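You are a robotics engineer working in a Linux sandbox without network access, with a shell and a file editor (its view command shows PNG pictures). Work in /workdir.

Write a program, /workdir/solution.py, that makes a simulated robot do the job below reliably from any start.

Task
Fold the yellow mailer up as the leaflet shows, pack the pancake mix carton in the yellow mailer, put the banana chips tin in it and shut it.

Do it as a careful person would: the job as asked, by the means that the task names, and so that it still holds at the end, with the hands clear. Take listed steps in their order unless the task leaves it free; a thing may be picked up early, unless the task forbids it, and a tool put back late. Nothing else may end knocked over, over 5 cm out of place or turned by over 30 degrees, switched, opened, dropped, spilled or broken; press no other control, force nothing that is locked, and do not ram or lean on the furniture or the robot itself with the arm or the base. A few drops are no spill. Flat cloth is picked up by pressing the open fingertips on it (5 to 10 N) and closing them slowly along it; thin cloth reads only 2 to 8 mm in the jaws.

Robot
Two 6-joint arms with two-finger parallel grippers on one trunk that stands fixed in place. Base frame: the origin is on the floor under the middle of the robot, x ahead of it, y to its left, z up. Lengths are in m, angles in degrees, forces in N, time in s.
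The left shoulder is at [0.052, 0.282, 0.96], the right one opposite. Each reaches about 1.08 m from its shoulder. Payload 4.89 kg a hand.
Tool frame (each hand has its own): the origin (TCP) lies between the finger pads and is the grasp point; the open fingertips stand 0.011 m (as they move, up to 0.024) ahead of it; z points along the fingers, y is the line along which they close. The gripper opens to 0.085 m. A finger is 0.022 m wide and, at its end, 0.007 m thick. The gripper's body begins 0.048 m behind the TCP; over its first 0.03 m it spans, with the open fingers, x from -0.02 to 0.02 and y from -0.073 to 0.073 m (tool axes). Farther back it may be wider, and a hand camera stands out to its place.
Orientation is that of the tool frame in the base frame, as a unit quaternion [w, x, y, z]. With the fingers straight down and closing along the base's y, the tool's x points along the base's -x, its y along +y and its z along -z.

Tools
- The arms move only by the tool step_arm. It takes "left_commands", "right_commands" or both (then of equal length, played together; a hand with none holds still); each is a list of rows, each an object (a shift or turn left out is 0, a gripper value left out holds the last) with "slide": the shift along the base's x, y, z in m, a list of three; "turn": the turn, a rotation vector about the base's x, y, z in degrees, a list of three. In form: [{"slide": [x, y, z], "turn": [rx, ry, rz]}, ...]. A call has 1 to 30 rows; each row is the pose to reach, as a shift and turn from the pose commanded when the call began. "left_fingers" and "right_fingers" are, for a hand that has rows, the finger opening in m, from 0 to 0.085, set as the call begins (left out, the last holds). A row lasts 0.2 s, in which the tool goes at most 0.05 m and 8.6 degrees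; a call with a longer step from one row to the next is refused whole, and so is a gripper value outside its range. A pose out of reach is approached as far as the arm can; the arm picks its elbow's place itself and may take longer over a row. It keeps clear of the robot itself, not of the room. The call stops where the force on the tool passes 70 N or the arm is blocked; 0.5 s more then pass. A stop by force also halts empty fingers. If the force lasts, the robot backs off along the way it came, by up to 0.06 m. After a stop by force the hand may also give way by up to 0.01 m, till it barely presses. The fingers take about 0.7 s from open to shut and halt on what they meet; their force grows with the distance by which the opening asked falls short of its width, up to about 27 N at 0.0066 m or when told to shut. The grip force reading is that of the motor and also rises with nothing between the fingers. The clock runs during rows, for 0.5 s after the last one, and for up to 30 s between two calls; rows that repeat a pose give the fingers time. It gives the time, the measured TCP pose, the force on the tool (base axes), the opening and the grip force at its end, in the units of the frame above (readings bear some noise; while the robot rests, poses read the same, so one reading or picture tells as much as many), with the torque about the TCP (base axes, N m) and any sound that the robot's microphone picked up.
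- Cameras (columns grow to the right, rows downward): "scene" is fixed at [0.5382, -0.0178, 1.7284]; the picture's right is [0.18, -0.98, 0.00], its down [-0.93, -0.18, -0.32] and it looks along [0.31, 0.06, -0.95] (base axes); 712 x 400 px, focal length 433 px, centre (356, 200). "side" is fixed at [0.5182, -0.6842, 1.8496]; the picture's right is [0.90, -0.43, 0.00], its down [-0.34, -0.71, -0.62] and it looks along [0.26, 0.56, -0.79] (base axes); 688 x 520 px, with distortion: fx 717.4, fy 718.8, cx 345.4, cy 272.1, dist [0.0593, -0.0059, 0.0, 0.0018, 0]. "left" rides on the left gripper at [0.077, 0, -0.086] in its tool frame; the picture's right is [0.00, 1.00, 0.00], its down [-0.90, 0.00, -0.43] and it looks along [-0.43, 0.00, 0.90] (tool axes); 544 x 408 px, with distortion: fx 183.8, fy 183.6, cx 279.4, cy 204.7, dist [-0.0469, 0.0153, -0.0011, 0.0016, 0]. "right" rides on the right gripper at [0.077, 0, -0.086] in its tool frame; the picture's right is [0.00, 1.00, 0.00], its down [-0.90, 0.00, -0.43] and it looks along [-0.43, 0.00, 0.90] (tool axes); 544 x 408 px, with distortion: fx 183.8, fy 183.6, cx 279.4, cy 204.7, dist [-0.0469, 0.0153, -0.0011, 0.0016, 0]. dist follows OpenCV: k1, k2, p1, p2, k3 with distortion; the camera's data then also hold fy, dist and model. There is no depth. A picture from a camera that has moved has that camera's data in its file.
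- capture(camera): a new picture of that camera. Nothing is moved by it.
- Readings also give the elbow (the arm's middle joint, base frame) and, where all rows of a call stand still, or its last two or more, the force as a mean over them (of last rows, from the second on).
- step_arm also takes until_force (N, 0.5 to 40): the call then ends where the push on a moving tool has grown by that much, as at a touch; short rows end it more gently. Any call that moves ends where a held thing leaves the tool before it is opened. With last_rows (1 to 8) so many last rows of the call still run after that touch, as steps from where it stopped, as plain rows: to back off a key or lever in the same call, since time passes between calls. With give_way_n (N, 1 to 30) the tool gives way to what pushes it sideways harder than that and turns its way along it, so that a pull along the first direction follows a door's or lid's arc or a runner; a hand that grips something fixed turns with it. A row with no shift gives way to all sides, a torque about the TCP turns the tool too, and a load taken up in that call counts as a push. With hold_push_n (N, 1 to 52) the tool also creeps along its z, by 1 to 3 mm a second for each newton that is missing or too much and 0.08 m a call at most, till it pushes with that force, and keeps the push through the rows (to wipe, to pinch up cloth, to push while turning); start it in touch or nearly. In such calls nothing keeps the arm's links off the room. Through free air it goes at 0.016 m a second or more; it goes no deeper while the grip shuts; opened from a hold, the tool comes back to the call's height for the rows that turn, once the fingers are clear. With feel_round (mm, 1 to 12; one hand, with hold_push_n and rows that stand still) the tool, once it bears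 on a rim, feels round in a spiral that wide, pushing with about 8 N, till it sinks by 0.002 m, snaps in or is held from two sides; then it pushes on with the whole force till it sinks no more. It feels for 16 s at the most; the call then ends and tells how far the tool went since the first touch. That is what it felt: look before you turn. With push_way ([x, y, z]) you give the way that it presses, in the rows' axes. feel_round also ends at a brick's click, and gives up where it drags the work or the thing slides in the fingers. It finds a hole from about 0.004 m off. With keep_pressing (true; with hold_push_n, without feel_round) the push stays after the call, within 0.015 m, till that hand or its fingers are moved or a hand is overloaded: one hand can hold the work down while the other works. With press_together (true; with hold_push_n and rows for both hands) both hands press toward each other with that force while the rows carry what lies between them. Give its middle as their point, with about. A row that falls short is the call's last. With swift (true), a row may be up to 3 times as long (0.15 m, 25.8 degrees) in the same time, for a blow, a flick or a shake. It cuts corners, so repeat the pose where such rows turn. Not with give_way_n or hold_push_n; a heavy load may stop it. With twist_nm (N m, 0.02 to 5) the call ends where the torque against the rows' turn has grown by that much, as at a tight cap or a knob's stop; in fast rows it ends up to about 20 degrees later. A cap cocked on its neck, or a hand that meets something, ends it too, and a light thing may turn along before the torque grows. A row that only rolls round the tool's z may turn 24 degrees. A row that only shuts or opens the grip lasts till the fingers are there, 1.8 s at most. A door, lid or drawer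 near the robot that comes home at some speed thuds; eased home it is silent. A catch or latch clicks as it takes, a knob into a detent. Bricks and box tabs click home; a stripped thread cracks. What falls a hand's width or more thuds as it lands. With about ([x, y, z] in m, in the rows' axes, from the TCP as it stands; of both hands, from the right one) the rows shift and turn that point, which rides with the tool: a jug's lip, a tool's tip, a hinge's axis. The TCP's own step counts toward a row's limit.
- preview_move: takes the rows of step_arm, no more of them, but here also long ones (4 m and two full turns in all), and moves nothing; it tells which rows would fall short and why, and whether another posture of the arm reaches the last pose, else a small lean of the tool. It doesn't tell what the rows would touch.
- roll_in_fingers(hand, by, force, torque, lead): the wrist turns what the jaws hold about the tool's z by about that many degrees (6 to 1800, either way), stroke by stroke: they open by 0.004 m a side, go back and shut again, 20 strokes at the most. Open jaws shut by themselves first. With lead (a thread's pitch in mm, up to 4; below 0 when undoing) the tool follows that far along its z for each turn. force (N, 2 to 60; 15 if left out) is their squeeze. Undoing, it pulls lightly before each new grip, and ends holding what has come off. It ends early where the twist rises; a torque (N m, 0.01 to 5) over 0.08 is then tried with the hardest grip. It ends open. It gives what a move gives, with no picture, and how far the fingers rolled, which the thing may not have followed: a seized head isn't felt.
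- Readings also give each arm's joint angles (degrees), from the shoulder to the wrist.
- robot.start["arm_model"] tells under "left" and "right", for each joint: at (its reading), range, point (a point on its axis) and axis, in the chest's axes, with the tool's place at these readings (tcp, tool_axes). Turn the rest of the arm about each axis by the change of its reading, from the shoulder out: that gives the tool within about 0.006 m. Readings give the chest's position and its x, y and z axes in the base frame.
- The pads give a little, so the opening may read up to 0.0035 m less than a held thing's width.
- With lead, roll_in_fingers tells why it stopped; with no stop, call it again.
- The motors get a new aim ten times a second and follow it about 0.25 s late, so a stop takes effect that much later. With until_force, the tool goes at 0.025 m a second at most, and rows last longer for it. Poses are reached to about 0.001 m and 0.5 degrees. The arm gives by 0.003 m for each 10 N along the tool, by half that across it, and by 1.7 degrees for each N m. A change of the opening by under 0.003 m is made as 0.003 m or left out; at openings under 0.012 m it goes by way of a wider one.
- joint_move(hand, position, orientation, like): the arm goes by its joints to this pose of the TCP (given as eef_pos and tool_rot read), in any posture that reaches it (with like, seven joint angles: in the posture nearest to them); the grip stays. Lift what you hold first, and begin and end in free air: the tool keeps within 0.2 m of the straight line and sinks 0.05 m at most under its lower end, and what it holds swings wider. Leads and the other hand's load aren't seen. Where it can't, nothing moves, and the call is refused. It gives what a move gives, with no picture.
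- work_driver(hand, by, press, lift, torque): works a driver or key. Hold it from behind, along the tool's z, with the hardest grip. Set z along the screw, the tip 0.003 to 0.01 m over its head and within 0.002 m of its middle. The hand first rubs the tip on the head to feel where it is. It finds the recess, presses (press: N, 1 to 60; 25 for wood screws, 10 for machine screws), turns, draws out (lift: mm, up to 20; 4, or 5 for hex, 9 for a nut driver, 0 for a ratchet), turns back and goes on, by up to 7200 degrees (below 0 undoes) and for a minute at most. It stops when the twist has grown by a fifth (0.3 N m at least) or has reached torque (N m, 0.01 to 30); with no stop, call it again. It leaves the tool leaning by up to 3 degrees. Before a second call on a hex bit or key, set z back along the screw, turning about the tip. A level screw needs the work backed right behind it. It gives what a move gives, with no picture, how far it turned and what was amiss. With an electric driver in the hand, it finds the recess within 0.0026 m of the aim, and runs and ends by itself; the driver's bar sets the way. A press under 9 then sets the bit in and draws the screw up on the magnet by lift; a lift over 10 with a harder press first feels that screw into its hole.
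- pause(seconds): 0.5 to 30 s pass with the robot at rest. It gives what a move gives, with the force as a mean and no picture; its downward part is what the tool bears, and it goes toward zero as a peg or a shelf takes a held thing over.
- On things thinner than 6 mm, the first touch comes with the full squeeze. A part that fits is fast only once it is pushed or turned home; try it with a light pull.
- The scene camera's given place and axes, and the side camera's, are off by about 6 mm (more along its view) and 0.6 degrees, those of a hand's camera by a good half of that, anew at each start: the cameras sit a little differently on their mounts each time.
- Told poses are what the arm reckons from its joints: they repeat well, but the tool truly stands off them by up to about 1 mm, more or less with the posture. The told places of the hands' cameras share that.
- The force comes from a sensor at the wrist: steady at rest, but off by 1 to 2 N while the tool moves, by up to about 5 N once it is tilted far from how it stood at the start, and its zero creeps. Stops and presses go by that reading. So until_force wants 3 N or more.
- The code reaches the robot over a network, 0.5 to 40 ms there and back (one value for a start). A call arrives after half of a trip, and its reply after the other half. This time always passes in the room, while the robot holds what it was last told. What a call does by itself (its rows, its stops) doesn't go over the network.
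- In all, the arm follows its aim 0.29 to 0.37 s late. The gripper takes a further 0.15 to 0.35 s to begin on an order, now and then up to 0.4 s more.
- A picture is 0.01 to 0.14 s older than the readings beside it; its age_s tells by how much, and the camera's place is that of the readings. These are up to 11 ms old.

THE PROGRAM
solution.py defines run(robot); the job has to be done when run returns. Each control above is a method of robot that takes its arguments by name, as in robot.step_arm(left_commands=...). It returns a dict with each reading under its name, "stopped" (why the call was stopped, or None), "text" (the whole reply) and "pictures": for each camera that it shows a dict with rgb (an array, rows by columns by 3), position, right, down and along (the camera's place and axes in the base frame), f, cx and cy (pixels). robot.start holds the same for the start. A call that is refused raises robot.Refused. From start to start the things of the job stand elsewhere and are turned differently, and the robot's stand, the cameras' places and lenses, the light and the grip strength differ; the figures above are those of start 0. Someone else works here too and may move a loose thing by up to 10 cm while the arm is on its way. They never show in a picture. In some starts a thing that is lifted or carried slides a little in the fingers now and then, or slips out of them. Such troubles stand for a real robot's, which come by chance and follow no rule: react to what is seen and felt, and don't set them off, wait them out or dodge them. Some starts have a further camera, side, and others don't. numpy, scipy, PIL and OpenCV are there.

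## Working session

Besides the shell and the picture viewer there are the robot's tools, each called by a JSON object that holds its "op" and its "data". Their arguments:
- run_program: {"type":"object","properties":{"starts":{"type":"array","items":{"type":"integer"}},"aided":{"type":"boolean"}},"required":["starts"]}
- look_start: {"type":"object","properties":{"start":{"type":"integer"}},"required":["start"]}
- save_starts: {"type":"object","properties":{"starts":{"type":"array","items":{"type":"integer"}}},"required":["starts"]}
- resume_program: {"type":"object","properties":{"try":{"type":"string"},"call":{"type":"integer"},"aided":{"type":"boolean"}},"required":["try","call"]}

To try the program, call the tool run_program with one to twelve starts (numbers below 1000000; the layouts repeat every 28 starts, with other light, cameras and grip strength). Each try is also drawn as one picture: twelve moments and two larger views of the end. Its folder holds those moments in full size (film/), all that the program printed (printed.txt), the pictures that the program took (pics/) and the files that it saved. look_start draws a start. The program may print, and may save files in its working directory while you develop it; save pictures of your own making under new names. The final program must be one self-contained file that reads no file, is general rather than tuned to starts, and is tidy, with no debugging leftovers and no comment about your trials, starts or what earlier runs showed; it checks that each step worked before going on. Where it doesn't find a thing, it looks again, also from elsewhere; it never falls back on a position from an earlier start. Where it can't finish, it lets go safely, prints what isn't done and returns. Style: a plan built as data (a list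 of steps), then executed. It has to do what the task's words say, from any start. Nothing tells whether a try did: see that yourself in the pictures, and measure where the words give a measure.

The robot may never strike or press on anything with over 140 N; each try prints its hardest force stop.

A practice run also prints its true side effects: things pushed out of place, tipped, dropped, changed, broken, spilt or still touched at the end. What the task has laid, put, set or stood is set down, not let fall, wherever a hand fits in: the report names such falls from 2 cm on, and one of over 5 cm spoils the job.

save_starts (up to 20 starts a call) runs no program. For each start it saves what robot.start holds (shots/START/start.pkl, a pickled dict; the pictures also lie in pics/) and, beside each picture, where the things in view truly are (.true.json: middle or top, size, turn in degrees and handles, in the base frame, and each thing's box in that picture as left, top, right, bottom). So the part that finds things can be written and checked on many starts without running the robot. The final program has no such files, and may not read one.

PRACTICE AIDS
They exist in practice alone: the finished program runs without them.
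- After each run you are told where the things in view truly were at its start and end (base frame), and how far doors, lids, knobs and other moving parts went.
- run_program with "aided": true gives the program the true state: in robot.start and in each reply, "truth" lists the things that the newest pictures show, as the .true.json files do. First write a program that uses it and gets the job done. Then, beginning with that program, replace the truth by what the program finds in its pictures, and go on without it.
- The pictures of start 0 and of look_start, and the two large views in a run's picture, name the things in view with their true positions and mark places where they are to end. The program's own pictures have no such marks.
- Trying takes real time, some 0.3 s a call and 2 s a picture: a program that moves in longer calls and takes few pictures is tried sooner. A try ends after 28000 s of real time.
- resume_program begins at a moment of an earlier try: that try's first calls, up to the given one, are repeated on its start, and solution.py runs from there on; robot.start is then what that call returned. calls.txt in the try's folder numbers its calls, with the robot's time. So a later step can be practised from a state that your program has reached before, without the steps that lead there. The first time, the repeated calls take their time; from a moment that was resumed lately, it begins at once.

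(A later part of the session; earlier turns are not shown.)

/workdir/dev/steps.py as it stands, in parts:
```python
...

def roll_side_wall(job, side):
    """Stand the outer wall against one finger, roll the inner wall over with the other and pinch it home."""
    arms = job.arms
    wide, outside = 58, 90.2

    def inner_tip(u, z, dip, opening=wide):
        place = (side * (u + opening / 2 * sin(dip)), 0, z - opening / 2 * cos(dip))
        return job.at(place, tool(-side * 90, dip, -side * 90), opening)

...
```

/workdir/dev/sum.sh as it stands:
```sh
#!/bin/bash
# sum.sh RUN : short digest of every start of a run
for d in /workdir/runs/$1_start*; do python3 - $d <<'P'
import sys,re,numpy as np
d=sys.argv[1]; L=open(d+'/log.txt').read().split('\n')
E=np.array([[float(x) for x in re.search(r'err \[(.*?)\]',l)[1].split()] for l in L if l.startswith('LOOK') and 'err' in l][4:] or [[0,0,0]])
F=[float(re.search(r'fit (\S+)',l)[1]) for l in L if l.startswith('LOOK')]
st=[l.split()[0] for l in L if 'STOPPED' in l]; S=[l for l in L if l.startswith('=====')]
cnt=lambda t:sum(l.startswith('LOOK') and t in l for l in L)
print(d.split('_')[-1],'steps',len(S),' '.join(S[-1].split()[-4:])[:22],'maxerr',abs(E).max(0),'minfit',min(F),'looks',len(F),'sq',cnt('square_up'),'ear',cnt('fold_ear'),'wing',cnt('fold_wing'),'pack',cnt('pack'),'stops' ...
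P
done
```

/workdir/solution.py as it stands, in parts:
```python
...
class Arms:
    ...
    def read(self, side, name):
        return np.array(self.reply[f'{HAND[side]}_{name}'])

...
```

{"op": "run_program", "data": {"starts": [101,114,127,140,153,166,179,192]}}

```text
start 101: the program ran to its end; ended at 522 s after 429 calls; force stops 0; side effects: none; picture: runs/036_start101/film.png
truly, at the start (base frame, m): yellow mailer middle [0.769, 0.008, 0.741], turned -112.0 degrees; pancake mix carton middle [0.885, 0.394, 0.75], turned -6.0 degrees; yellow mailer inside top [0.772, 0.006, 0.743], turned -112.0 degrees; banana chips tin middle [0.888, -0.346, 0.749], turned -112.0 degrees; yellow mailer right inner wall middle [0.697, -0.167, 0.741], turned to 0.0 degrees (shut 90.0, open 0.0); yellow mailer right wall top middle [0.71, -0.136, 0.741], turned to 0.0 degrees (shut 90.0, open 0.0); yellow mailer right outer wall middle [0.723, -0.103, 0.741], turned to -0.0 degrees (shut 90.0, open 0.0); yellow mailer right back ear middle [0.806, -0.125, 0.741], turned to 0.0 degrees (shut 90.0, open 0.0); yellow mailer right front ear middle [0.65, -0.061, 0.741], turned to -0.0 degrees (shut 90.0, open 0.0); cutlery drawer middle [0.38, 0.788, 0.738], slid to 0.0 (shut 0.0, open 0.34); yellow mailer right lid wing middle [0.888, -0.149, 0.741], turned to 0.0 degrees (shut 90.0, open 0.0); yellow mailer back wall middle [0.848, -0.024, 0.741], turned to -0.0 degrees (shut 90.0, open 0.0); yellow mailer front wall middle [0.69, 0.04, 0.741], turned to 0.0 degrees (shut 90.0, open 0.0); yellow mailer lid middle [0.926, -0.056, 0.741], turned to -0.0 degrees (shut 90.0, open 0.0)
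truly, at the end (base frame, m): yellow mailer right wall top middle [0.72, -0.046, 0.804], turned to 93.6 degrees (shut 90.0, open 0.0); yellow mailer right outer wall middle [0.72, -0.049, 0.773], turned to 89.6 degrees (shut 90.0, open 0.0); yellow mailer right inner wall middle [0.72, -0.042, 0.773], turned to 85.8 degrees (shut 90.0, open 0.0); yellow mailer right lid wing middle [0.721, -0.036, 0.779], turned to 95.7 degrees (shut 90.0, open 0.0); yellow mailer left wall top middle [0.72, 0.124, 0.805], turned to 88.7 degrees (shut 90.0, open 0.0); yellow mailer left outer wall middle [0.72, 0.128, 0.773], turned to 89.6 degrees (shut 90.0, open 0.0); yellow mailer left lid wing middle [0.721, 0.114, 0.779], turned to 96.0 degrees (shut 90.0, open 0.0); yellow mailer left inner wall middle [0.72, 0.121, 0.774], turned to 90.7 degrees (shut 90.0, open 0.0); yellow mailer lid middle [0.72, 0.039, 0.802], turned to 91.4 degrees (shut 90.0, open 0.0); yellow mailer front wall middle [0.665, 0.039, 0.773], turned to 89.3 degrees (shut 90.0, open 0.0); yellow mailer back wall middle [0.773, 0.039, 0.773], turned to 91.0 degrees (shut 90.0, open 0.0)
truly, parts that move: yellow mailer right inner wall turns from 90 (shut) to 0 (open) degrees: 0 at the start, 0 to 103.7 on the way, 85.8 at the end; yellow mailer right wall top turns from 90 (shut) to 0 (open) degrees: 0 at the start, -0.1 to 94.7 on the way, 93.6 at the end; yellow mailer right outer wall turns from 90 (shut) to 0 (open) degrees: -0 at the start, -0 to 90.4 on the way, 89.6 at the end; yellow mailer right back ear turns from 90 (shut) to 0 (open) degrees: 0 at the start, -47.8 to 150.8 on the way, 89.5 at the end; yellow mailer right front ear turns from 90 (shut) to 0 (open) degrees: -0 at the start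, -68 to 149 on the way, 89.5 at the end; cutlery drawer slides from 0 (shut) to 340 (open) mm: 0 at the start, 0 to 0 on the way, 0 at the end; yellow mailer right lid wing turns from 90 (shut) to 0 (open) degrees: 0 at the start, 0 to 161.5 on the way, 95.7 at the end; yellow mailer back wall turns from 90 (shut) to 0 (open) degrees: -0 at the start, -0.4 to 151.9 on the way, 91 at the end
The mailer is folded, packed and shut.

start 114: the program ran to its end; ended at 484 s after 427 calls; force stops 0; side effects: none; picture: runs/036_start114/film.png
truly, at the start (base frame, m): yellow mailer middle [0.708, 0.005, 0.741], turned -101.0 degrees; pancake mix carton middle [0.771, 0.337, 0.75], turned 70.0 degrees; yellow mailer inside top [0.712, 0.004, 0.743], turned -101.0 degrees; banana chips tin middle [0.81, -0.309, 0.749], turned -71.0 degrees; yellow mailer left inner wall middle [0.744, 0.191, 0.741], turned to 0.0 degrees (shut 90.0, open 0.0); yellow mailer left wall top middle [0.738, 0.157, 0.741], turned to 0.0 degrees (shut 90.0, open 0.0); yellow mailer left front ear middle [0.646, 0.128, 0.741], turned to -0.0 degrees (shut 90.0, open 0.0); yellow mailer left outer wall middle [0.731, 0.123, 0.741], turned to -0.0 degrees (shut 90.0, open 0.0); yellow mailer right front ear middle [0.605, -0.086, 0.741], turned to -0.0 degrees (shut 90.0, open 0.0); yellow mailer right inner wall middle [0.672, -0.181, 0.741], turned to 0.0 degrees (shut 90.0, open 0.0); yellow mailer right wall top middle [0.679, -0.147, 0.741], turned to 0.0 degrees (shut 90.0, open 0.0); yellow mailer right outer wall middle [0.685, -0.113, 0.741], turned to -0.0 degrees (shut 90.0, open 0.0); yellow mailer left back ear middle [0.812, 0.096, 0.741], turned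 to 0.0 degrees (shut 90.0, open 0.0); yellow mailer front wall middle [0.625, 0.021, 0.741], turned to 0.0 degrees (shut 90.0, open 0.0); yellow mailer right back ear middle [0.77, -0.118, 0.741], turned to 0.0 degrees (shut 90.0, open 0.0); yellow mailer left lid wing middle [0.894, 0.071, 0.741], turned to 0.0 degrees (shut 90.0, open 0.0)
truly, at the end (base frame, m): yellow mailer right wall top middle [0.661, -0.047, 0.804], turned to 91.4 degrees (shut 90.0, open 0.0); yellow mailer right outer wall middle [0.661, -0.05, 0.773], turned to 89.6 degrees (shut 90.0, open 0.0); yellow mailer right lid wing middle [0.662, -0.036, 0.779], turned to 95.5 degrees (shut 90.0, open 0.0); yellow mailer left wall top middle [0.661, 0.124, 0.805], turned to 87.4 degrees (shut 90.0, open 0.0); yellow mailer left outer wall middle [0.661, 0.127, 0.773], turned to 89.6 degrees (shut 90.0, open 0.0); yellow mailer left lid wing middle [0.662, 0.113, 0.779], turned to 96.9 degrees (shut 90.0, open 0.0); yellow mailer left inner wall middle [0.661, 0.12, 0.774], turned to 91.9 degrees (shut 90.0, open 0.0); yellow mailer lid middle [0.661, 0.039, 0.802], turned to 91.5 degrees (shut 90.0, open 0.0); yellow mailer front wall middle [0.606, 0.039, 0.773], turned to 89.3 degrees (shut 90.0, open 0.0); yellow mailer tuck flap middle [0.609, 0.039, 0.772], turned to 88.1 degrees (shut 90.0, open 0.0); yellow mailer back wall middle [0.714, 0.039, 0.773], turned to 91.0 degrees (shut 90.0, open 0.0)
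truly, parts that move: yellow mailer left inner wall turns from 90 (shut) to 0 (open) degrees: 0 at the start, 0 to 105.9 on the way, 91.9 at the end; yellow mailer left wall top turns from 90 (shut) to 0 (open) degrees: 0 at the start, 0 to 99.5 on the way, 87.4 at the end; yellow mailer left front ear turns from 90 (shut) to 0 (open) degrees: -0 at the start, -68.9 to 151.3 on the way, 89.5 at the end; yellow mailer left outer wall turns from 90 (shut) to 0 (open) degrees: -0 at the start, -0 to 90.4 on the way, 89.6 at the end; yellow mailer right front ear turns from 90 (shut) to 0 (open) degrees: -0 at the start, -68.9 to 151.2 on the way, 89.7 at the end; yellow mailer right inner wall turns from 90 (shut) to 0 (open) degrees: 0 at the start, 0 to 107 on the way, 87.9 at the end; yellow mailer right wall top turns from 90 (shut) to 0 (open) degrees: 0 at the start, -0.1 to 92.4 on the way, 91.4 at the end; yellow mailer right outer wall turns from 90 (shut) to 0 (open) degrees: -0 at the start, -0 to 90.4 on the way, 89.6 at the end
The mailer is folded, packed and shut.

start 127: the program ran to its end; ended at 516 s after 417 calls; force stops 0; side effects: none; picture: runs/036_start127/film.png
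truly, at the start (base frame, m): yellow mailer middle [0.772, 0.078, 0.741], turned -88.0 degrees; pancake mix carton middle [0.828, 0.435, 0.75], turned 172.0 degrees; yellow mailer inside top [0.776, 0.078, 0.743], turned -88.0 degrees; banana chips tin middle [0.853, -0.259, 0.749], turned -116.0 degrees; yellow mailer right inner wall middle [0.777, -0.111, 0.741], turned to 0.0 degrees (shut 90.0, open 0.0); yellow mailer right front ear middle [0.691, -0.033, 0.741], turned to -0.0 degrees (shut 90.0, open 0.0); yellow mailer right wall top middle [0.776, -0.077, 0.741], turned to 0.0 degrees (shut 90.0, open 0.0); yellow mailer right outer wall middle [0.775, -0.042, 0.741], turned to -0.0 degrees (shut 90.0, open 0.0); yellow mailer left front ear middle [0.685, 0.185, 0.741], turned to -0.0 degrees (shut 90.0, open 0.0); yellow mailer left inner wall middle [0.766, 0.267, 0.741], turned to 0.0 degrees (shut 90.0, open 0.0); yellow mailer left wall top middle [0.767, 0.233, 0.741], turned to 0.0 degrees (shut 90.0, open 0.0); yellow mailer left outer wall middle [0.768, 0.198, 0.741], turned to -0.0 degrees (shut 90.0, open 0.0); yellow mailer right back ear middle [0.859, -0.028, 0.741], turned to 0.0 degrees (shut 90.0, open 0.0); yellow mailer front wall middle [0.687, 0.076, 0.741], turned to 0.0 degrees (shut 90.0, open 0.0)
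truly, at the end (base frame, m): yellow mailer middle [0.718, 0.04, 0.741], turned -91.0 degrees; yellow mailer right wall top middle [0.717, -0.045, 0.804], turned to 93.3 degrees (shut 90.0, open 0.0); yellow mailer right outer wall middle [0.717, -0.048, 0.773], turned to 89.6 degrees (shut 90.0, open 0.0); yellow mailer right inner wall middle [0.717, -0.041, 0.773], turned to 86.0 degrees (shut 90.0, open 0.0); yellow mailer right lid wing middle [0.718, -0.035, 0.779], turned to 95.4 degrees (shut 90.0, open 0.0); yellow mailer left wall top middle [0.719, 0.125, 0.805], turned to 88.4 degrees (shut 90.0, open 0.0); yellow mailer left outer wall middle [0.719, 0.129, 0.773], turned to 89.6 degrees (shut 90.0, open 0.0); yellow mailer left lid wing middle [0.72, 0.114, 0.779], turned to 96.5 degrees (shut 90.0, open 0.0); yellow mailer left inner wall middle [0.719, 0.122, 0.774], turned to 90.9 degrees (shut 90.0, open 0.0); yellow mailer lid middle [0.718, 0.04, 0.802], turned to 91.4 degrees (shut 90.0, open 0.0); yellow mailer front wall middle [0.663, 0.041, 0.773], turned to 89.3 degrees (shut 90.0, open 0.0); yellow mailer back wall middle [0.771, 0.04, 0.773], turned to 91.1 degrees (shut 90.0, open 0.0)
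truly, parts that move: yellow mailer right inner wall turns from 90 (shut) to 0 (open) degrees: 0 at the start, 0 to 100.8 on the way, 86 at the end; yellow mailer right front ear turns from 90 (shut) to 0 (open) degrees: -0 at the start, -68.3 to 152.7 on the way, 89.5 at the end; yellow mailer right wall top turns from 90 (shut) to 0 (open) degrees: 0 at the start, -0.1 to 94.4 on the way, 93.3 at the end; yellow mailer right outer wall turns from 90 (shut) to 0 (open) degrees: -0 at the start, -0 to 90.5 on the way, 89.6 at the end; yellow mailer left front ear turns from 90 (shut) to 0 (open) degrees: -0 at the start, -68.3 to 153.8 on the way, 89.5 at the end; yellow mailer left inner wall turns from 90 (shut) to 0 (open) degrees: 0 at the start, 0 to 110.5 on the way, 90.9 at the end; yellow mailer left wall top turns from 90 (shut) to 0 (open) degrees: 0 at the start, 0 to 99.5 on the way, 88.4 at the end; yellow mailer left outer wall turns from 90 (shut) to 0 (open) degrees: -0 at the start, -0 to 90.4 on the way, 89.6 at the end
The mailer is folded, packed and shut.

start 140: the program ran to its end; ended at 520 s after 448 calls; force stops 0; side effects: none; picture: runs/036_start140/film.png
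truly, at the start (base frame, m): yellow mailer middle [0.765, -0.038, 0.741], turned -123.0 degrees; pancake mix carton middle [0.88, 0.345, 0.75], turned -152.0 degrees; yellow mailer inside top [0.768, -0.04, 0.743], turned -123.0 degrees; banana chips tin middle [0.862, -0.313, 0.749], turned -83.0 degrees; yellow mailer front wall middle [0.694, 0.009, 0.741], turned to 0.0 degrees (shut 90.0, open 0.0); yellow mailer left front ear middle [0.754, 0.099, 0.741], turned to -0.0 degrees (shut 90.0, open 0.0); yellow mailer right front ear middle [0.635, -0.082, 0.741], turned to -0.0 degrees (shut 90.0, open 0.0)
truly, at the end (base frame, m): yellow mailer right wall top middle [0.721, -0.047, 0.804], turned to 92.9 degrees (shut 90.0, open 0.0); yellow mailer right outer wall middle [0.721, -0.05, 0.773], turned to 89.6 degrees (shut 90.0, open 0.0); yellow mailer right inner wall middle [0.721, -0.043, 0.773], turned to 86.5 degrees (shut 90.0, open 0.0); yellow mailer right lid wing middle [0.723, -0.037, 0.779], turned to 95.0 degrees (shut 90.0, open 0.0); yellow mailer left wall top middle [0.725, 0.123, 0.804], turned to 91.5 degrees (shut 90.0, open 0.0); yellow mailer left outer wall middle [0.725, 0.127, 0.773], turned to 89.6 degrees (shut 90.0, open 0.0); yellow mailer left lid wing middle [0.726, 0.113, 0.779], turned to 95.7 degrees (shut 90.0, open 0.0); yellow mailer left inner wall middle [0.725, 0.12, 0.773], turned to 87.9 degrees (shut 90.0, open 0.0); yellow mailer lid middle [0.724, 0.038, 0.802], turned to 91.5 degrees (shut 90.0, open 0.0); yellow mailer front wall middle [0.669, 0.039, 0.773], turned to 89.4 degrees (shut 90.0, open 0.0); yellow mailer back wall middle [0.777, 0.037, 0.773], turned to 91.0 degrees (shut 90.0, open 0.0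)
truly, parts that move: yellow mailer front wall turns from 90 (shut) to 0 (open) degrees: 0 at the start, -3.1 to 158 on the way, 89.4 at the end; yellow mailer left front ear turns from 90 (shut) to 0 (open) degrees: -0 at the start, -68.4 to 149.1 on the way, 89.5 at the end; yellow mailer right front ear turns from 90 (shut) to 0 (open) degrees: -0 at the start, -68.4 to 147.9 on the way, 89.5 at the end; yellow mailer right back ear turns from 90 (shut) to 0 (open) degrees: 0 at the start, -49.2 to 150.5 on the way, 89.5 at the end; yellow mailer left outer wall turns from 90 (shut) to 0 (open) degrees: -0 at the start, -0 to 90.4 on the way, 89.6 at the end; yellow mailer left wall top turns from 90 (shut) to 0 (open) degrees: 0 at the start, 0 to 99.5 on the way, 91.5 at the end; yellow mailer right lid wing turns from 90 (shut) to 0 (open) degrees: 0 at the start, 0 to 160.4 on the way, 95 at the end; yellow mailer left inner wall turns from 90 (shut) to 0 (open) degrees: 0 at the start, 0 to 108.2 on the way, 87.9 at the end
The mailer is folded, packed and shut.

start 153: the program ran to its end; ended at 505 s after 429 calls; force stops 0; side effects: none; picture: runs/036_start153/film.png
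truly, at the start (base frame, m): yellow mailer middle [0.791, 0.102, 0.741], turned -70.0 degrees; pancake mix carton middle [0.783, 0.38, 0.75], turned 89.0 degrees; yellow mailer inside top [0.795, 0.103, 0.743], turned -70.0 degrees; banana chips tin middle [0.828, -0.26, 0.749], turned -116.0 degrees; yellow mailer left inner wall middle [0.725, 0.279, 0.741], turned to 0.0 degrees (shut 90.0, open 0.0); yellow mailer right front ear middle [0.75, -0.029, 0.741], turned to -0.0 degrees (shut 90.0, open 0.0); yellow mailer left wall top middle [0.737, 0.247, 0.741], turned to 0.0 degrees (shut 90.0, open 0.0); yellow mailer left front ear middle [0.674, 0.175, 0.741], turned to -0.0 degrees (shut 90.0, open 0.0); yellow mailer left outer wall middle [0.749, 0.215, 0.741], turned to -0.0 degrees (shut 90.0, open 0.0); yellow mailer front wall middle [0.711, 0.072, 0.741], turned to 0.0 degrees (shut 90.0, open 0.0); yellow mailer right wall top middle [0.845, -0.043, 0.741], turned to 0.0 degrees (shut 90.0, open 0.0); yellow mailer right inner wall middle [0.857, -0.075, 0.741], turned to 0.0 degrees (shut 90.0, open 0.0); yellow mailer right outer wall middle [0.833, -0.01, 0.741], turned to -0.0 degrees (shut 90.0, open 0.0); yellow mailer left back ear middle [0.832, 0.233, 0.741], turned to 0.0 degrees (shut 90.0, open 0.0); yellow mailer right back ear middle [0.908, 0.029, 0.741], turned to 0.0 degrees (shut 90.0, open 0.0); yellow mailer left lid wing middle [0.915, 0.255, 0.741], turned to 0.0 degrees (shut 90.0, open 0.0)
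truly, at the end (base frame, m): yellow mailer middle [0.668, 0.04, 0.741], turned -90.0 degrees; yellow mailer right wall top middle [0.668, -0.045, 0.804], turned to 93.7 degrees (shut 90.0, open 0.0); yellow mailer right outer wall middle [0.668, -0.048, 0.773], turned to 89.6 degrees (shut 90.0, open 0.0); yellow mailer right inner wall middle [0.668, -0.041, 0.773], turned to 85.7 degrees (shut 90.0, open 0.0); yellow mailer right lid wing middle [0.669, -0.035, 0.779], turned to 95.9 degrees (shut 90.0, open 0.0); yellow mailer left wall top middle [0.668, 0.125, 0.805], turned to 90.2 degrees (shut 90.0, open 0.0); yellow mailer left outer wall middle [0.668, 0.129, 0.773], turned to 89.6 degrees (shut 90.0, open 0.0); yellow mailer left lid wing middle [0.669, 0.115, 0.779], turned to 95.6 degrees (shut 90.0, open 0.0); yellow mailer left inner wall middle [0.668, 0.122, 0.774], turned to 89.2 degrees (shut 90.0, open 0.0); yellow mailer lid middle [0.668, 0.04, 0.802], turned to 91.5 degrees (shut 90.0, open 0.0); yellow mailer front wall middle [0.614, 0.04, 0.773], turned to 89.4 degrees (shut 90.0, open 0.0); yellow mailer back wall middle [0.721, 0.04, 0.773], turned to 91.0 degrees (shut 90.0, open 0.0)
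truly, parts that move: yellow mailer left inner wall turns from 90 (shut) to 0 (open) degrees: 0 at the start, 0 to 100.4 on the way, 89.2 at the end; yellow mailer right front ear turns from 90 (shut) to 0 (open) degrees: -0 at the start, -69.3 to 151.4 on the way, 89.5 at the end; yellow mailer left wall top turns from 90 (shut) to 0 (open) degrees: 0 at the start, 0 to 99.5 on the way, 90.2 at the end; yellow mailer left front ear turns from 90 (shut) to 0 (open) degrees: -0 at the start, -69.3 to 149.7 on the way, 89.5 at the end; yellow mailer left outer wall turns from 90 (shut) to 0 (open) degrees: -0 at the start, -0 to 90.4 on the way, 89.6 at the end; yellow mailer front wall turns from 90 (shut) to 0 (open) degrees: 0 at the start, -3.1 to 158.3 on the way, 89.4 at the end; yellow mailer right wall top turns from 90 (shut) to 0 (open) degrees: 0 at the start, -0.1 to 94.8 on the way, 93.7 at the end; yellow mailer right inner wall turns from 90 (shut) to 0 (open) degrees: 0 at the start, 0 to 103.9 on the way, 85.7 at the end
The mailer is folded, packed and shut.

start 166: the program ran to its end; ended at 498 s after 435 calls; force stops 0; side effects: none; picture: runs/036_start166/film.png
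truly, at the start (base frame, m): yellow mailer middle [0.756, -0.012, 0.741], turned -109.0 degrees; pancake mix carton middle [0.813, 0.29, 0.75], turned 134.0 degrees; yellow mailer inside top [0.76, -0.014, 0.743], turned -109.0 degrees; banana chips tin middle [0.786, -0.297, 0.749], turned -115.0 degrees; yellow mailer right inner wall middle [0.695, -0.191, 0.741], turned to 0.0 degrees (shut 90.0, open 0.0); yellow mailer right wall top middle [0.706, -0.159, 0.741], turned to 0.0 degrees (shut 90.0, open 0.0); yellow mailer right front ear middle [0.642, -0.088, 0.741], turned to -0.0 degrees (shut 90.0, open 0.0); yellow mailer right outer wall middle [0.718, -0.126, 0.741], turned to -0.0 degrees (shut 90.0, open 0.0); yellow mailer right back ear middle [0.801, -0.142, 0.741], turned to 0.0 degrees (shut 90.0, open 0.0); yellow mailer left front ear middle [0.711, 0.118, 0.741], turned to -0.0 degrees (shut 90.0, open 0.0); yellow mailer front wall middle [0.675, 0.015, 0.741], turned to 0.0 degrees (shut 90.0, open 0.0); yellow mailer right lid wing middle [0.885, -0.162, 0.741], turned to 0.0 degrees (shut 90.0, open 0.0); yellow mailer back wall middle [0.837, -0.04, 0.741], turned to -0.0 degrees (shut 90.0, open 0.0); yellow mailer left outer wall middle [0.795, 0.101, 0.741], turned to -0.0 degrees (shut 90.0, open 0.0); yellow mailer left wall top middle [0.806, 0.134, 0.741], turned to 0.0 degrees (shut 90.0, open 0.0); yellow mailer left inner wall middle [0.817, 0.167, 0.741], turned to 0.0 degrees (shut 90.0, open 0.0)
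truly, at the end (base frame, m): yellow mailer right wall top middle [0.672, -0.046, 0.804], turned to 93.3 degrees (shut 90.0, open 0.0); yellow mailer right outer wall middle [0.672, -0.05, 0.773], turned to 89.6 degrees (shut 90.0, open 0.0); yellow mailer right inner wall middle [0.672, -0.042, 0.773], turned to 86.0 degrees (shut 90.0, open 0.0); yellow mailer right lid wing middle [0.673, -0.036, 0.779], turned to 95.3 degrees (shut 90.0, open 0.0); yellow mailer left wall top middle [0.671, 0.124, 0.805], turned to 89.6 degrees (shut 90.0, open 0.0); yellow mailer left outer wall middle [0.671, 0.127, 0.773], turned to 89.6 degrees (shut 90.0, open 0.0); yellow mailer left lid wing middle [0.672, 0.114, 0.779], turned to 95.0 degrees (shut 90.0, open 0.0); yellow mailer left inner wall middle [0.671, 0.12, 0.774], turned to 89.8 degrees (shut 90.0, open 0.0); yellow mailer lid middle [0.672, 0.039, 0.802], turned to 91.5 degrees (shut 90.0, open 0.0); yellow mailer front wall middle [0.617, 0.039, 0.773], turned to 89.4 degrees (shut 90.0, open 0.0); yellow mailer back wall middle [0.725, 0.039, 0.773], turned to 91.0 degrees (shut 90.0, open 0.0)
truly, parts that move: yellow mailer right inner wall turns from 90 (shut) to 0 (open) degrees: 0 at the start, 0 to 103.2 on the way, 86 at the end; yellow mailer right wall top turns from 90 (shut) to 0 (open) degrees: 0 at the start, -0.1 to 94.5 on the way, 93.3 at the end; yellow mailer right front ear turns from 90 (shut) to 0 (open) degrees: -0 at the start, -72.5 to 150 on the way, 89.5 at the end; yellow mailer right outer wall turns from 90 (shut) to 0 (open) degrees: -0 at the start, -0 to 90.4 on the way, 89.6 at the end; yellow mailer right back ear turns from 90 (shut) to 0 (open) degrees: 0 at the start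, -48.2 to 149.3 on the way, 89.5 at the end; yellow mailer left front ear turns from 90 (shut) to 0 (open) degrees: -0 at the start, -72.5 to 152.2 on the way, 89.5 at the end; yellow mailer front wall turns from 90 (shut) to 0 (open) degrees: 0 at the start, -3.2 to 159.3 on the way, 89.4 at the end; yellow mailer right lid wing turns from 90 (shut) to 0 (open) degrees: 0 at the start, 0 to 161 on the way, 95.3 at the end
The mailer is folded, packed and shut.

start 179: the program ran to its end; ended at 533 s after 467 calls; force stops 0; side effects: none; picture: runs/036_start179/film.png
truly, at the start (base frame, m): yellow mailer middle [0.783, -0.091, 0.741], turned -103.0 degrees; pancake mix carton middle [0.84, 0.314, 0.75], turned -125.0 degrees; yellow mailer inside top [0.787, -0.092, 0.743], turned -103.0 degrees; banana chips tin middle [0.849, -0.325, 0.749], turned -98.0 degrees; cutlery drawer middle [0.38, 0.788, 0.738], slid to 0.0 (shut 0.0, open 0.34); yellow mailer right front ear middle [0.676, -0.178, 0.741], turned to -0.0 degrees (shut 90.0, open 0.0); yellow mailer right inner wall middle [0.74, -0.275, 0.741], turned to 0.0 degrees (shut 90.0, open 0.0); yellow mailer right wall top middle [0.747, -0.242, 0.741], turned to 0.0 degrees (shut 90.0, open 0.0); yellow mailer right outer wall middle [0.756, -0.208, 0.741], turned to -0.0 degrees (shut 90.0, open 0.0); yellow mailer front wall middle [0.7, -0.072, 0.741], turned to 0.0 degrees (shut 90.0, open 0.0)
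truly, at the end (base frame, m): yellow mailer right wall top middle [0.718, -0.047, 0.804], turned to 91.3 degrees (shut 90.0, open 0.0); yellow mailer right outer wall middle [0.718, -0.05, 0.773], turned to 89.6 degrees (shut 90.0, open 0.0); yellow mailer right inner wall middle [0.718, -0.043, 0.773], turned to 88.0 degrees (shut 90.0, open 0.0); yellow mailer right lid wing middle [0.72, -0.036, 0.779], turned to 96.7 degrees (shut 90.0, open 0.0); yellow mailer left wall top middle [0.722, 0.123, 0.805], turned to 89.8 degrees (shut 90.0, open 0.0); yellow mailer left outer wall middle [0.722, 0.127, 0.773], turned to 89.6 degrees (shut 90.0, open 0.0); yellow mailer left lid wing middle [0.723, 0.114, 0.779], turned to 93.5 degrees (shut 90.0, open 0.0); yellow mailer left inner wall middle [0.722, 0.12, 0.774], turned to 89.5 degrees (shut 90.0, open 0.0); yellow mailer lid middle [0.721, 0.038, 0.802], turned to 91.5 degrees (shut 90.0, open 0.0); yellow mailer front wall middle [0.666, 0.039, 0.773], turned to 89.5 degrees (shut 90.0, open 0.0); yellow mailer back wall middle [0.774, 0.037, 0.773], turned to 90.9 degrees (shut 90.0, open 0.0)
truly, parts that move: cutlery drawer slides from 0 (shut) to 340 (open) mm: 0 at the start, 0 to 0 on the way, 0 at the end; yellow mailer right front ear turns from 90 (shut) to 0 (open) degrees: -0 at the start, -68.2 to 148.6 on the way, 90 at the end; yellow mailer right inner wall turns from 90 (shut) to 0 (open) degrees: 0 at the start, 0 to 106.1 on the way, 88 at the end; yellow mailer right wall top turns from 90 (shut) to 0 (open) degrees: 0 at the start, -0.1 to 92.5 on the way, 91.3 at the end; yellow mailer right outer wall turns from 90 (shut) to 0 (open) degrees: -0 at the start, -0 to 90.4 on the way,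 89.6 at the end; yellow mailer front wall turns from 90 (shut) to 0 (open) degrees: 0 at the start, -3 to 158 on the way, 89.5 at the end; yellow mailer left outer wall turns from 90 (shut) to 0 (open) degrees: -0 at the start, -0 to 90.4 on the way, 89.6 at the end; yellow mailer left wall top turns from 90 (shut) to 0 (open) degrees: 0 at the start, 0 to 99.5 on the way, 89.8 at the end
The mailer is folded, packed and shut.

start 192: the program ran to its end; ended at 492 s after 429 calls; force stops 0; side effects: none; picture: runs/036_start192/film.png
truly, at the start (base frame, m): yellow mailer middle [0.786, -0.066, 0.741], turned -109.0 degrees; pancake mix carton middle [0.854, 0.33, 0.75], turned -63.0 degrees; yellow mailer inside top [0.79, -0.068, 0.743], turned -109.0 degrees; banana chips tin middle [0.828, -0.28, 0.749], turned -94.0 degrees; yellow mailer right inner wall middle [0.725, -0.245, 0.741], turned to 0.0 degrees (shut 90.0, open 0.0); yellow mailer right wall top middle [0.736, -0.213, 0.741], turned to 0.0 degrees (shut 90.0, open 0.0); yellow mailer right outer wall middle [0.747, -0.18, 0.741], turned to -0.0 degrees (shut 90.0, open 0.0); yellow mailer right back ear middle [0.83, -0.196, 0.741], turned to 0.0 degrees (shut 90.0, open 0.0); yellow mailer right front ear middle [0.671, -0.142, 0.741], turned to -0.0 degrees (shut 90.0, open 0.0); yellow mailer right lid wing middle [0.914, -0.216, 0.741], turned to 0.0 degrees (shut 90.0, open 0.0); yellow mailer left front ear middle [0.742, 0.064, 0.741], turned to -0.0 degrees (shut 90.0, open 0.0); yellow mailer back wall middle [0.867, -0.094, 0.741], turned to -0.0 degrees (shut 90.0, open 0.0); yellow mailer front wall middle [0.705, -0.039, 0.741], turned to 0.0 degrees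 (shut 90.0, open 0.0); yellow mailer left inner wall middle [0.847, 0.113, 0.741], turned to 0.0 degrees (shut 90.0, open 0.0); yellow mailer left wall top middle [0.836, 0.08, 0.741], turned to 0.0 degrees (shut 90.0, open 0.0); yellow mailer lid middle [0.946, -0.121, 0.741], turned to -0.0 degrees (shut 90.0, open 0.0)
truly, at the end (base frame, m): yellow mailer right wall top middle [0.72, -0.045, 0.805], turned to 89.9 degrees (shut 90.0, open 0.0); yellow mailer right outer wall middle [0.72, -0.049, 0.773], turned to 89.6 degrees (shut 90.0, open 0.0); yellow mailer right inner wall middle [0.72, -0.042, 0.774], turned to 89.4 degrees (shut 90.0, open 0.0); yellow mailer right lid wing middle [0.721, -0.035, 0.779], turned to 94.8 degrees (shut 90.0, open 0.0); yellow mailer left wall top middle [0.725, 0.125, 0.804], turned to 92.9 degrees (shut 90.0, open 0.0); yellow mailer left outer wall middle [0.725, 0.128, 0.773], turned to 89.6 degrees (shut 90.0, open 0.0); yellow mailer left lid wing middle [0.726, 0.114, 0.779], turned to 95.4 degrees (shut 90.0, open 0.0); yellow mailer left inner wall middle [0.725, 0.121, 0.773], turned to 86.4 degrees (shut 90.0, open 0.0); yellow mailer lid middle [0.723, 0.04, 0.802], turned to 91.5 degrees (shut 90.0, open 0.0); yellow mailer front wall middle [0.668, 0.041, 0.773], turned to 89.4 degrees (shut 90.0, open 0.0); yellow mailer back wall middle [0.776, 0.038, 0.773], turned to 91.0 degrees (shut 90.0, open 0.0)
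truly, parts that move: yellow mailer right inner wall turns from 90 (shut) to 0 (open) degrees: 0 at the start, 0 to 105.5 on the way, 89.4 at the end; yellow mailer right wall top turns from 90 (shut) to 0 (open) degrees: 0 at the start, -0.1 to 92.9 on the way, 89.9 at the end; yellow mailer right outer wall turns from 90 (shut) to 0 (open) degrees: -0 at the start, -0 to 90.4 on the way, 89.6 at the end; yellow mailer right back ear turns from 90 (shut) to 0 (open) degrees: 0 at the start, -51.3 to 149 on the way, 89.5 at the end; yellow mailer right front ear turns from 90 (shut) to 0 (open) degrees: -0 at the start, -69.4 to 148.8 on the way, 89.6 at the end; yellow mailer right lid wing turns from 90 (shut) to 0 (open) degrees: 0 at the start, 0 to 160.1 on the way, 94.8 at the end; yellow mailer left front ear turns from 90 (shut) to 0 (open) degrees: -0 at the start, -69.4 to 151 on the way, 89.5 at the end; yellow mailer back wall turns from 90 (shut) to 0 (open) degrees: -0 at the start, -0.4 to 152.9 on the way, 91 at the end
The mailer is folded, packed and shut.
```

```bash
cd /workdir/dev; ./sum.sh 036 | sed 's/maxerr \[0 0 0\]//; s/roll_side_wall/roll/g'; for d in ../runs/036_start*; do echo $(basename $d) $(grep 'FIND green 2.9' $d/log.txt | tail -1 | tr -s ' ' | cut -c17-) $(grep 'FIND red 22.9' $d/log.txt | tail -1| tr -s ' '| cut -c16-) $(grep 'LOOK.*pack' $d/log.txt | tail -1 | cut -c15-50); done
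```

```text
start101 steps 24 edge 651.0 lane 20.0  minfit 0.52 looks 49 sq 7 ear 4 wing 6 pack 6 stops ['roll:33']
start114 steps 24 edge 600.0 lane 20.0  minfit 0.59 looks 49 sq 7 ear 4 wing 6 pack 6 stops ['roll:33']
start127 steps 24 edge 651.0 lane 20.0  minfit 0.44 looks 47 sq 4 ear 4 wing 6 pack 6 stops ['fold_back_wall:28']
start140 steps 24 edge 653.0 lane 20.0  minfit 0.63 looks 52 sq 10 ear 4 wing 6 pack 6 stops ['roll:33', 'roll:33']
start153 steps 24 edge 601.0 lane 20.0  minfit 0.59 looks 49 sq 7 ear 4 wing 6 pack 6 stops ['roll:33']
start166 steps 24 edge 603.0 lane 0.9033  minfit 0.6 looks 50 sq 7 ear 4 wing 6 pack 6 stops ['fold_back_wall:28', 'roll:33']
start179 steps 24 edge 651.0 lane 20.0  minfit 0.47 looks 51 sq 7 ear 4 wing 6 pack 8 stops ['roll:33', 'roll:33', 'pack:16']
start192 steps 24 edge 653.0 lane 20.0  minfit 0.74 looks 49 sq 7 ear 4 wing 6 pack 6 stops ['roll:33', 'roll:33']
036_start101 (array([720.1, 39.1, 742.9]), 89) (array([716.1, 39.2, 762.9]), 90) 6 [719. 39.2 270.5] fit 0.61
036_start114 (array([663. , 40.1, 742.9]), 90) (array([660.6, 39.1, 762.9]), 90) 6 [663. 38.5 270.7] fit 0.87
036_start127 (array([718.5, 39.3, 742.9]), 90) (array([715.4, 42.2, 762.9]), 0) 6 [719.8 40.1 270.2] fit 0.83
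036_start140 (array([722.2, 35.6, 742.9]), 90) (array([718.4, 37.8, 762.9]), 0) 6 [720.8 38.4 269.6] fit 0.84
036_start153 (array([668.2, 37.9, 742.9]), 90) (array([663.6, 39.3, 762.9]), 90) 6 [667.5 39. 270. ] fit 0.79
036_start166 (array([671.2, 35.6, 742.9]), 90) (array([665.9, 37.7, 762.9]), 0) 6 [670.4 38.6 270.4] fit 0.86
036_start179 (array([719.9, 38.6, 742.9]), 90) (array([716.1, 40.8, 762.9]), 90) 6 [719.1 40. 269.8] fit 0.66
036_start192 (array([722.2, 39.3, 742.9]), 90) (array([716.1, 39.4, 762.9]), 180) 6 [721.3 39.4 269. ] fit 0.90
```

```bash
cd /workdir/dev && cat build.sh && ./build.sh final && wc /workdir/solution.py && python -m pyflakes /workdir/solution.py; python -c "import ast;ast.parse(open('/workdir/solution.py').read())"; ls /workdir
```

```text
#!/bin/bash
# build.sh final | build.sh DRIVE [FIRST LAST]
cd /workdir/dev
cat core.py sight.py job.py steps.py main.py > ../solution.py
if [ "$1" != final ]; then
  echo "DRIVE, FIRST, LAST, RESUME = '$1', ${2:-0}, ${3:-99}, None" >> ../solution.py
  cat dev.py >> ../solution.py
fi
python3 -m py_compile ../solution.py
 1214  7486 58556 /workdir/solution.py
__pycache__
dev
geo.py
l.png
l2.png
m.png
mont.py
pics
runs
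shots
show.py
solution.py
start0
python3.13: No module named pyflakes
```

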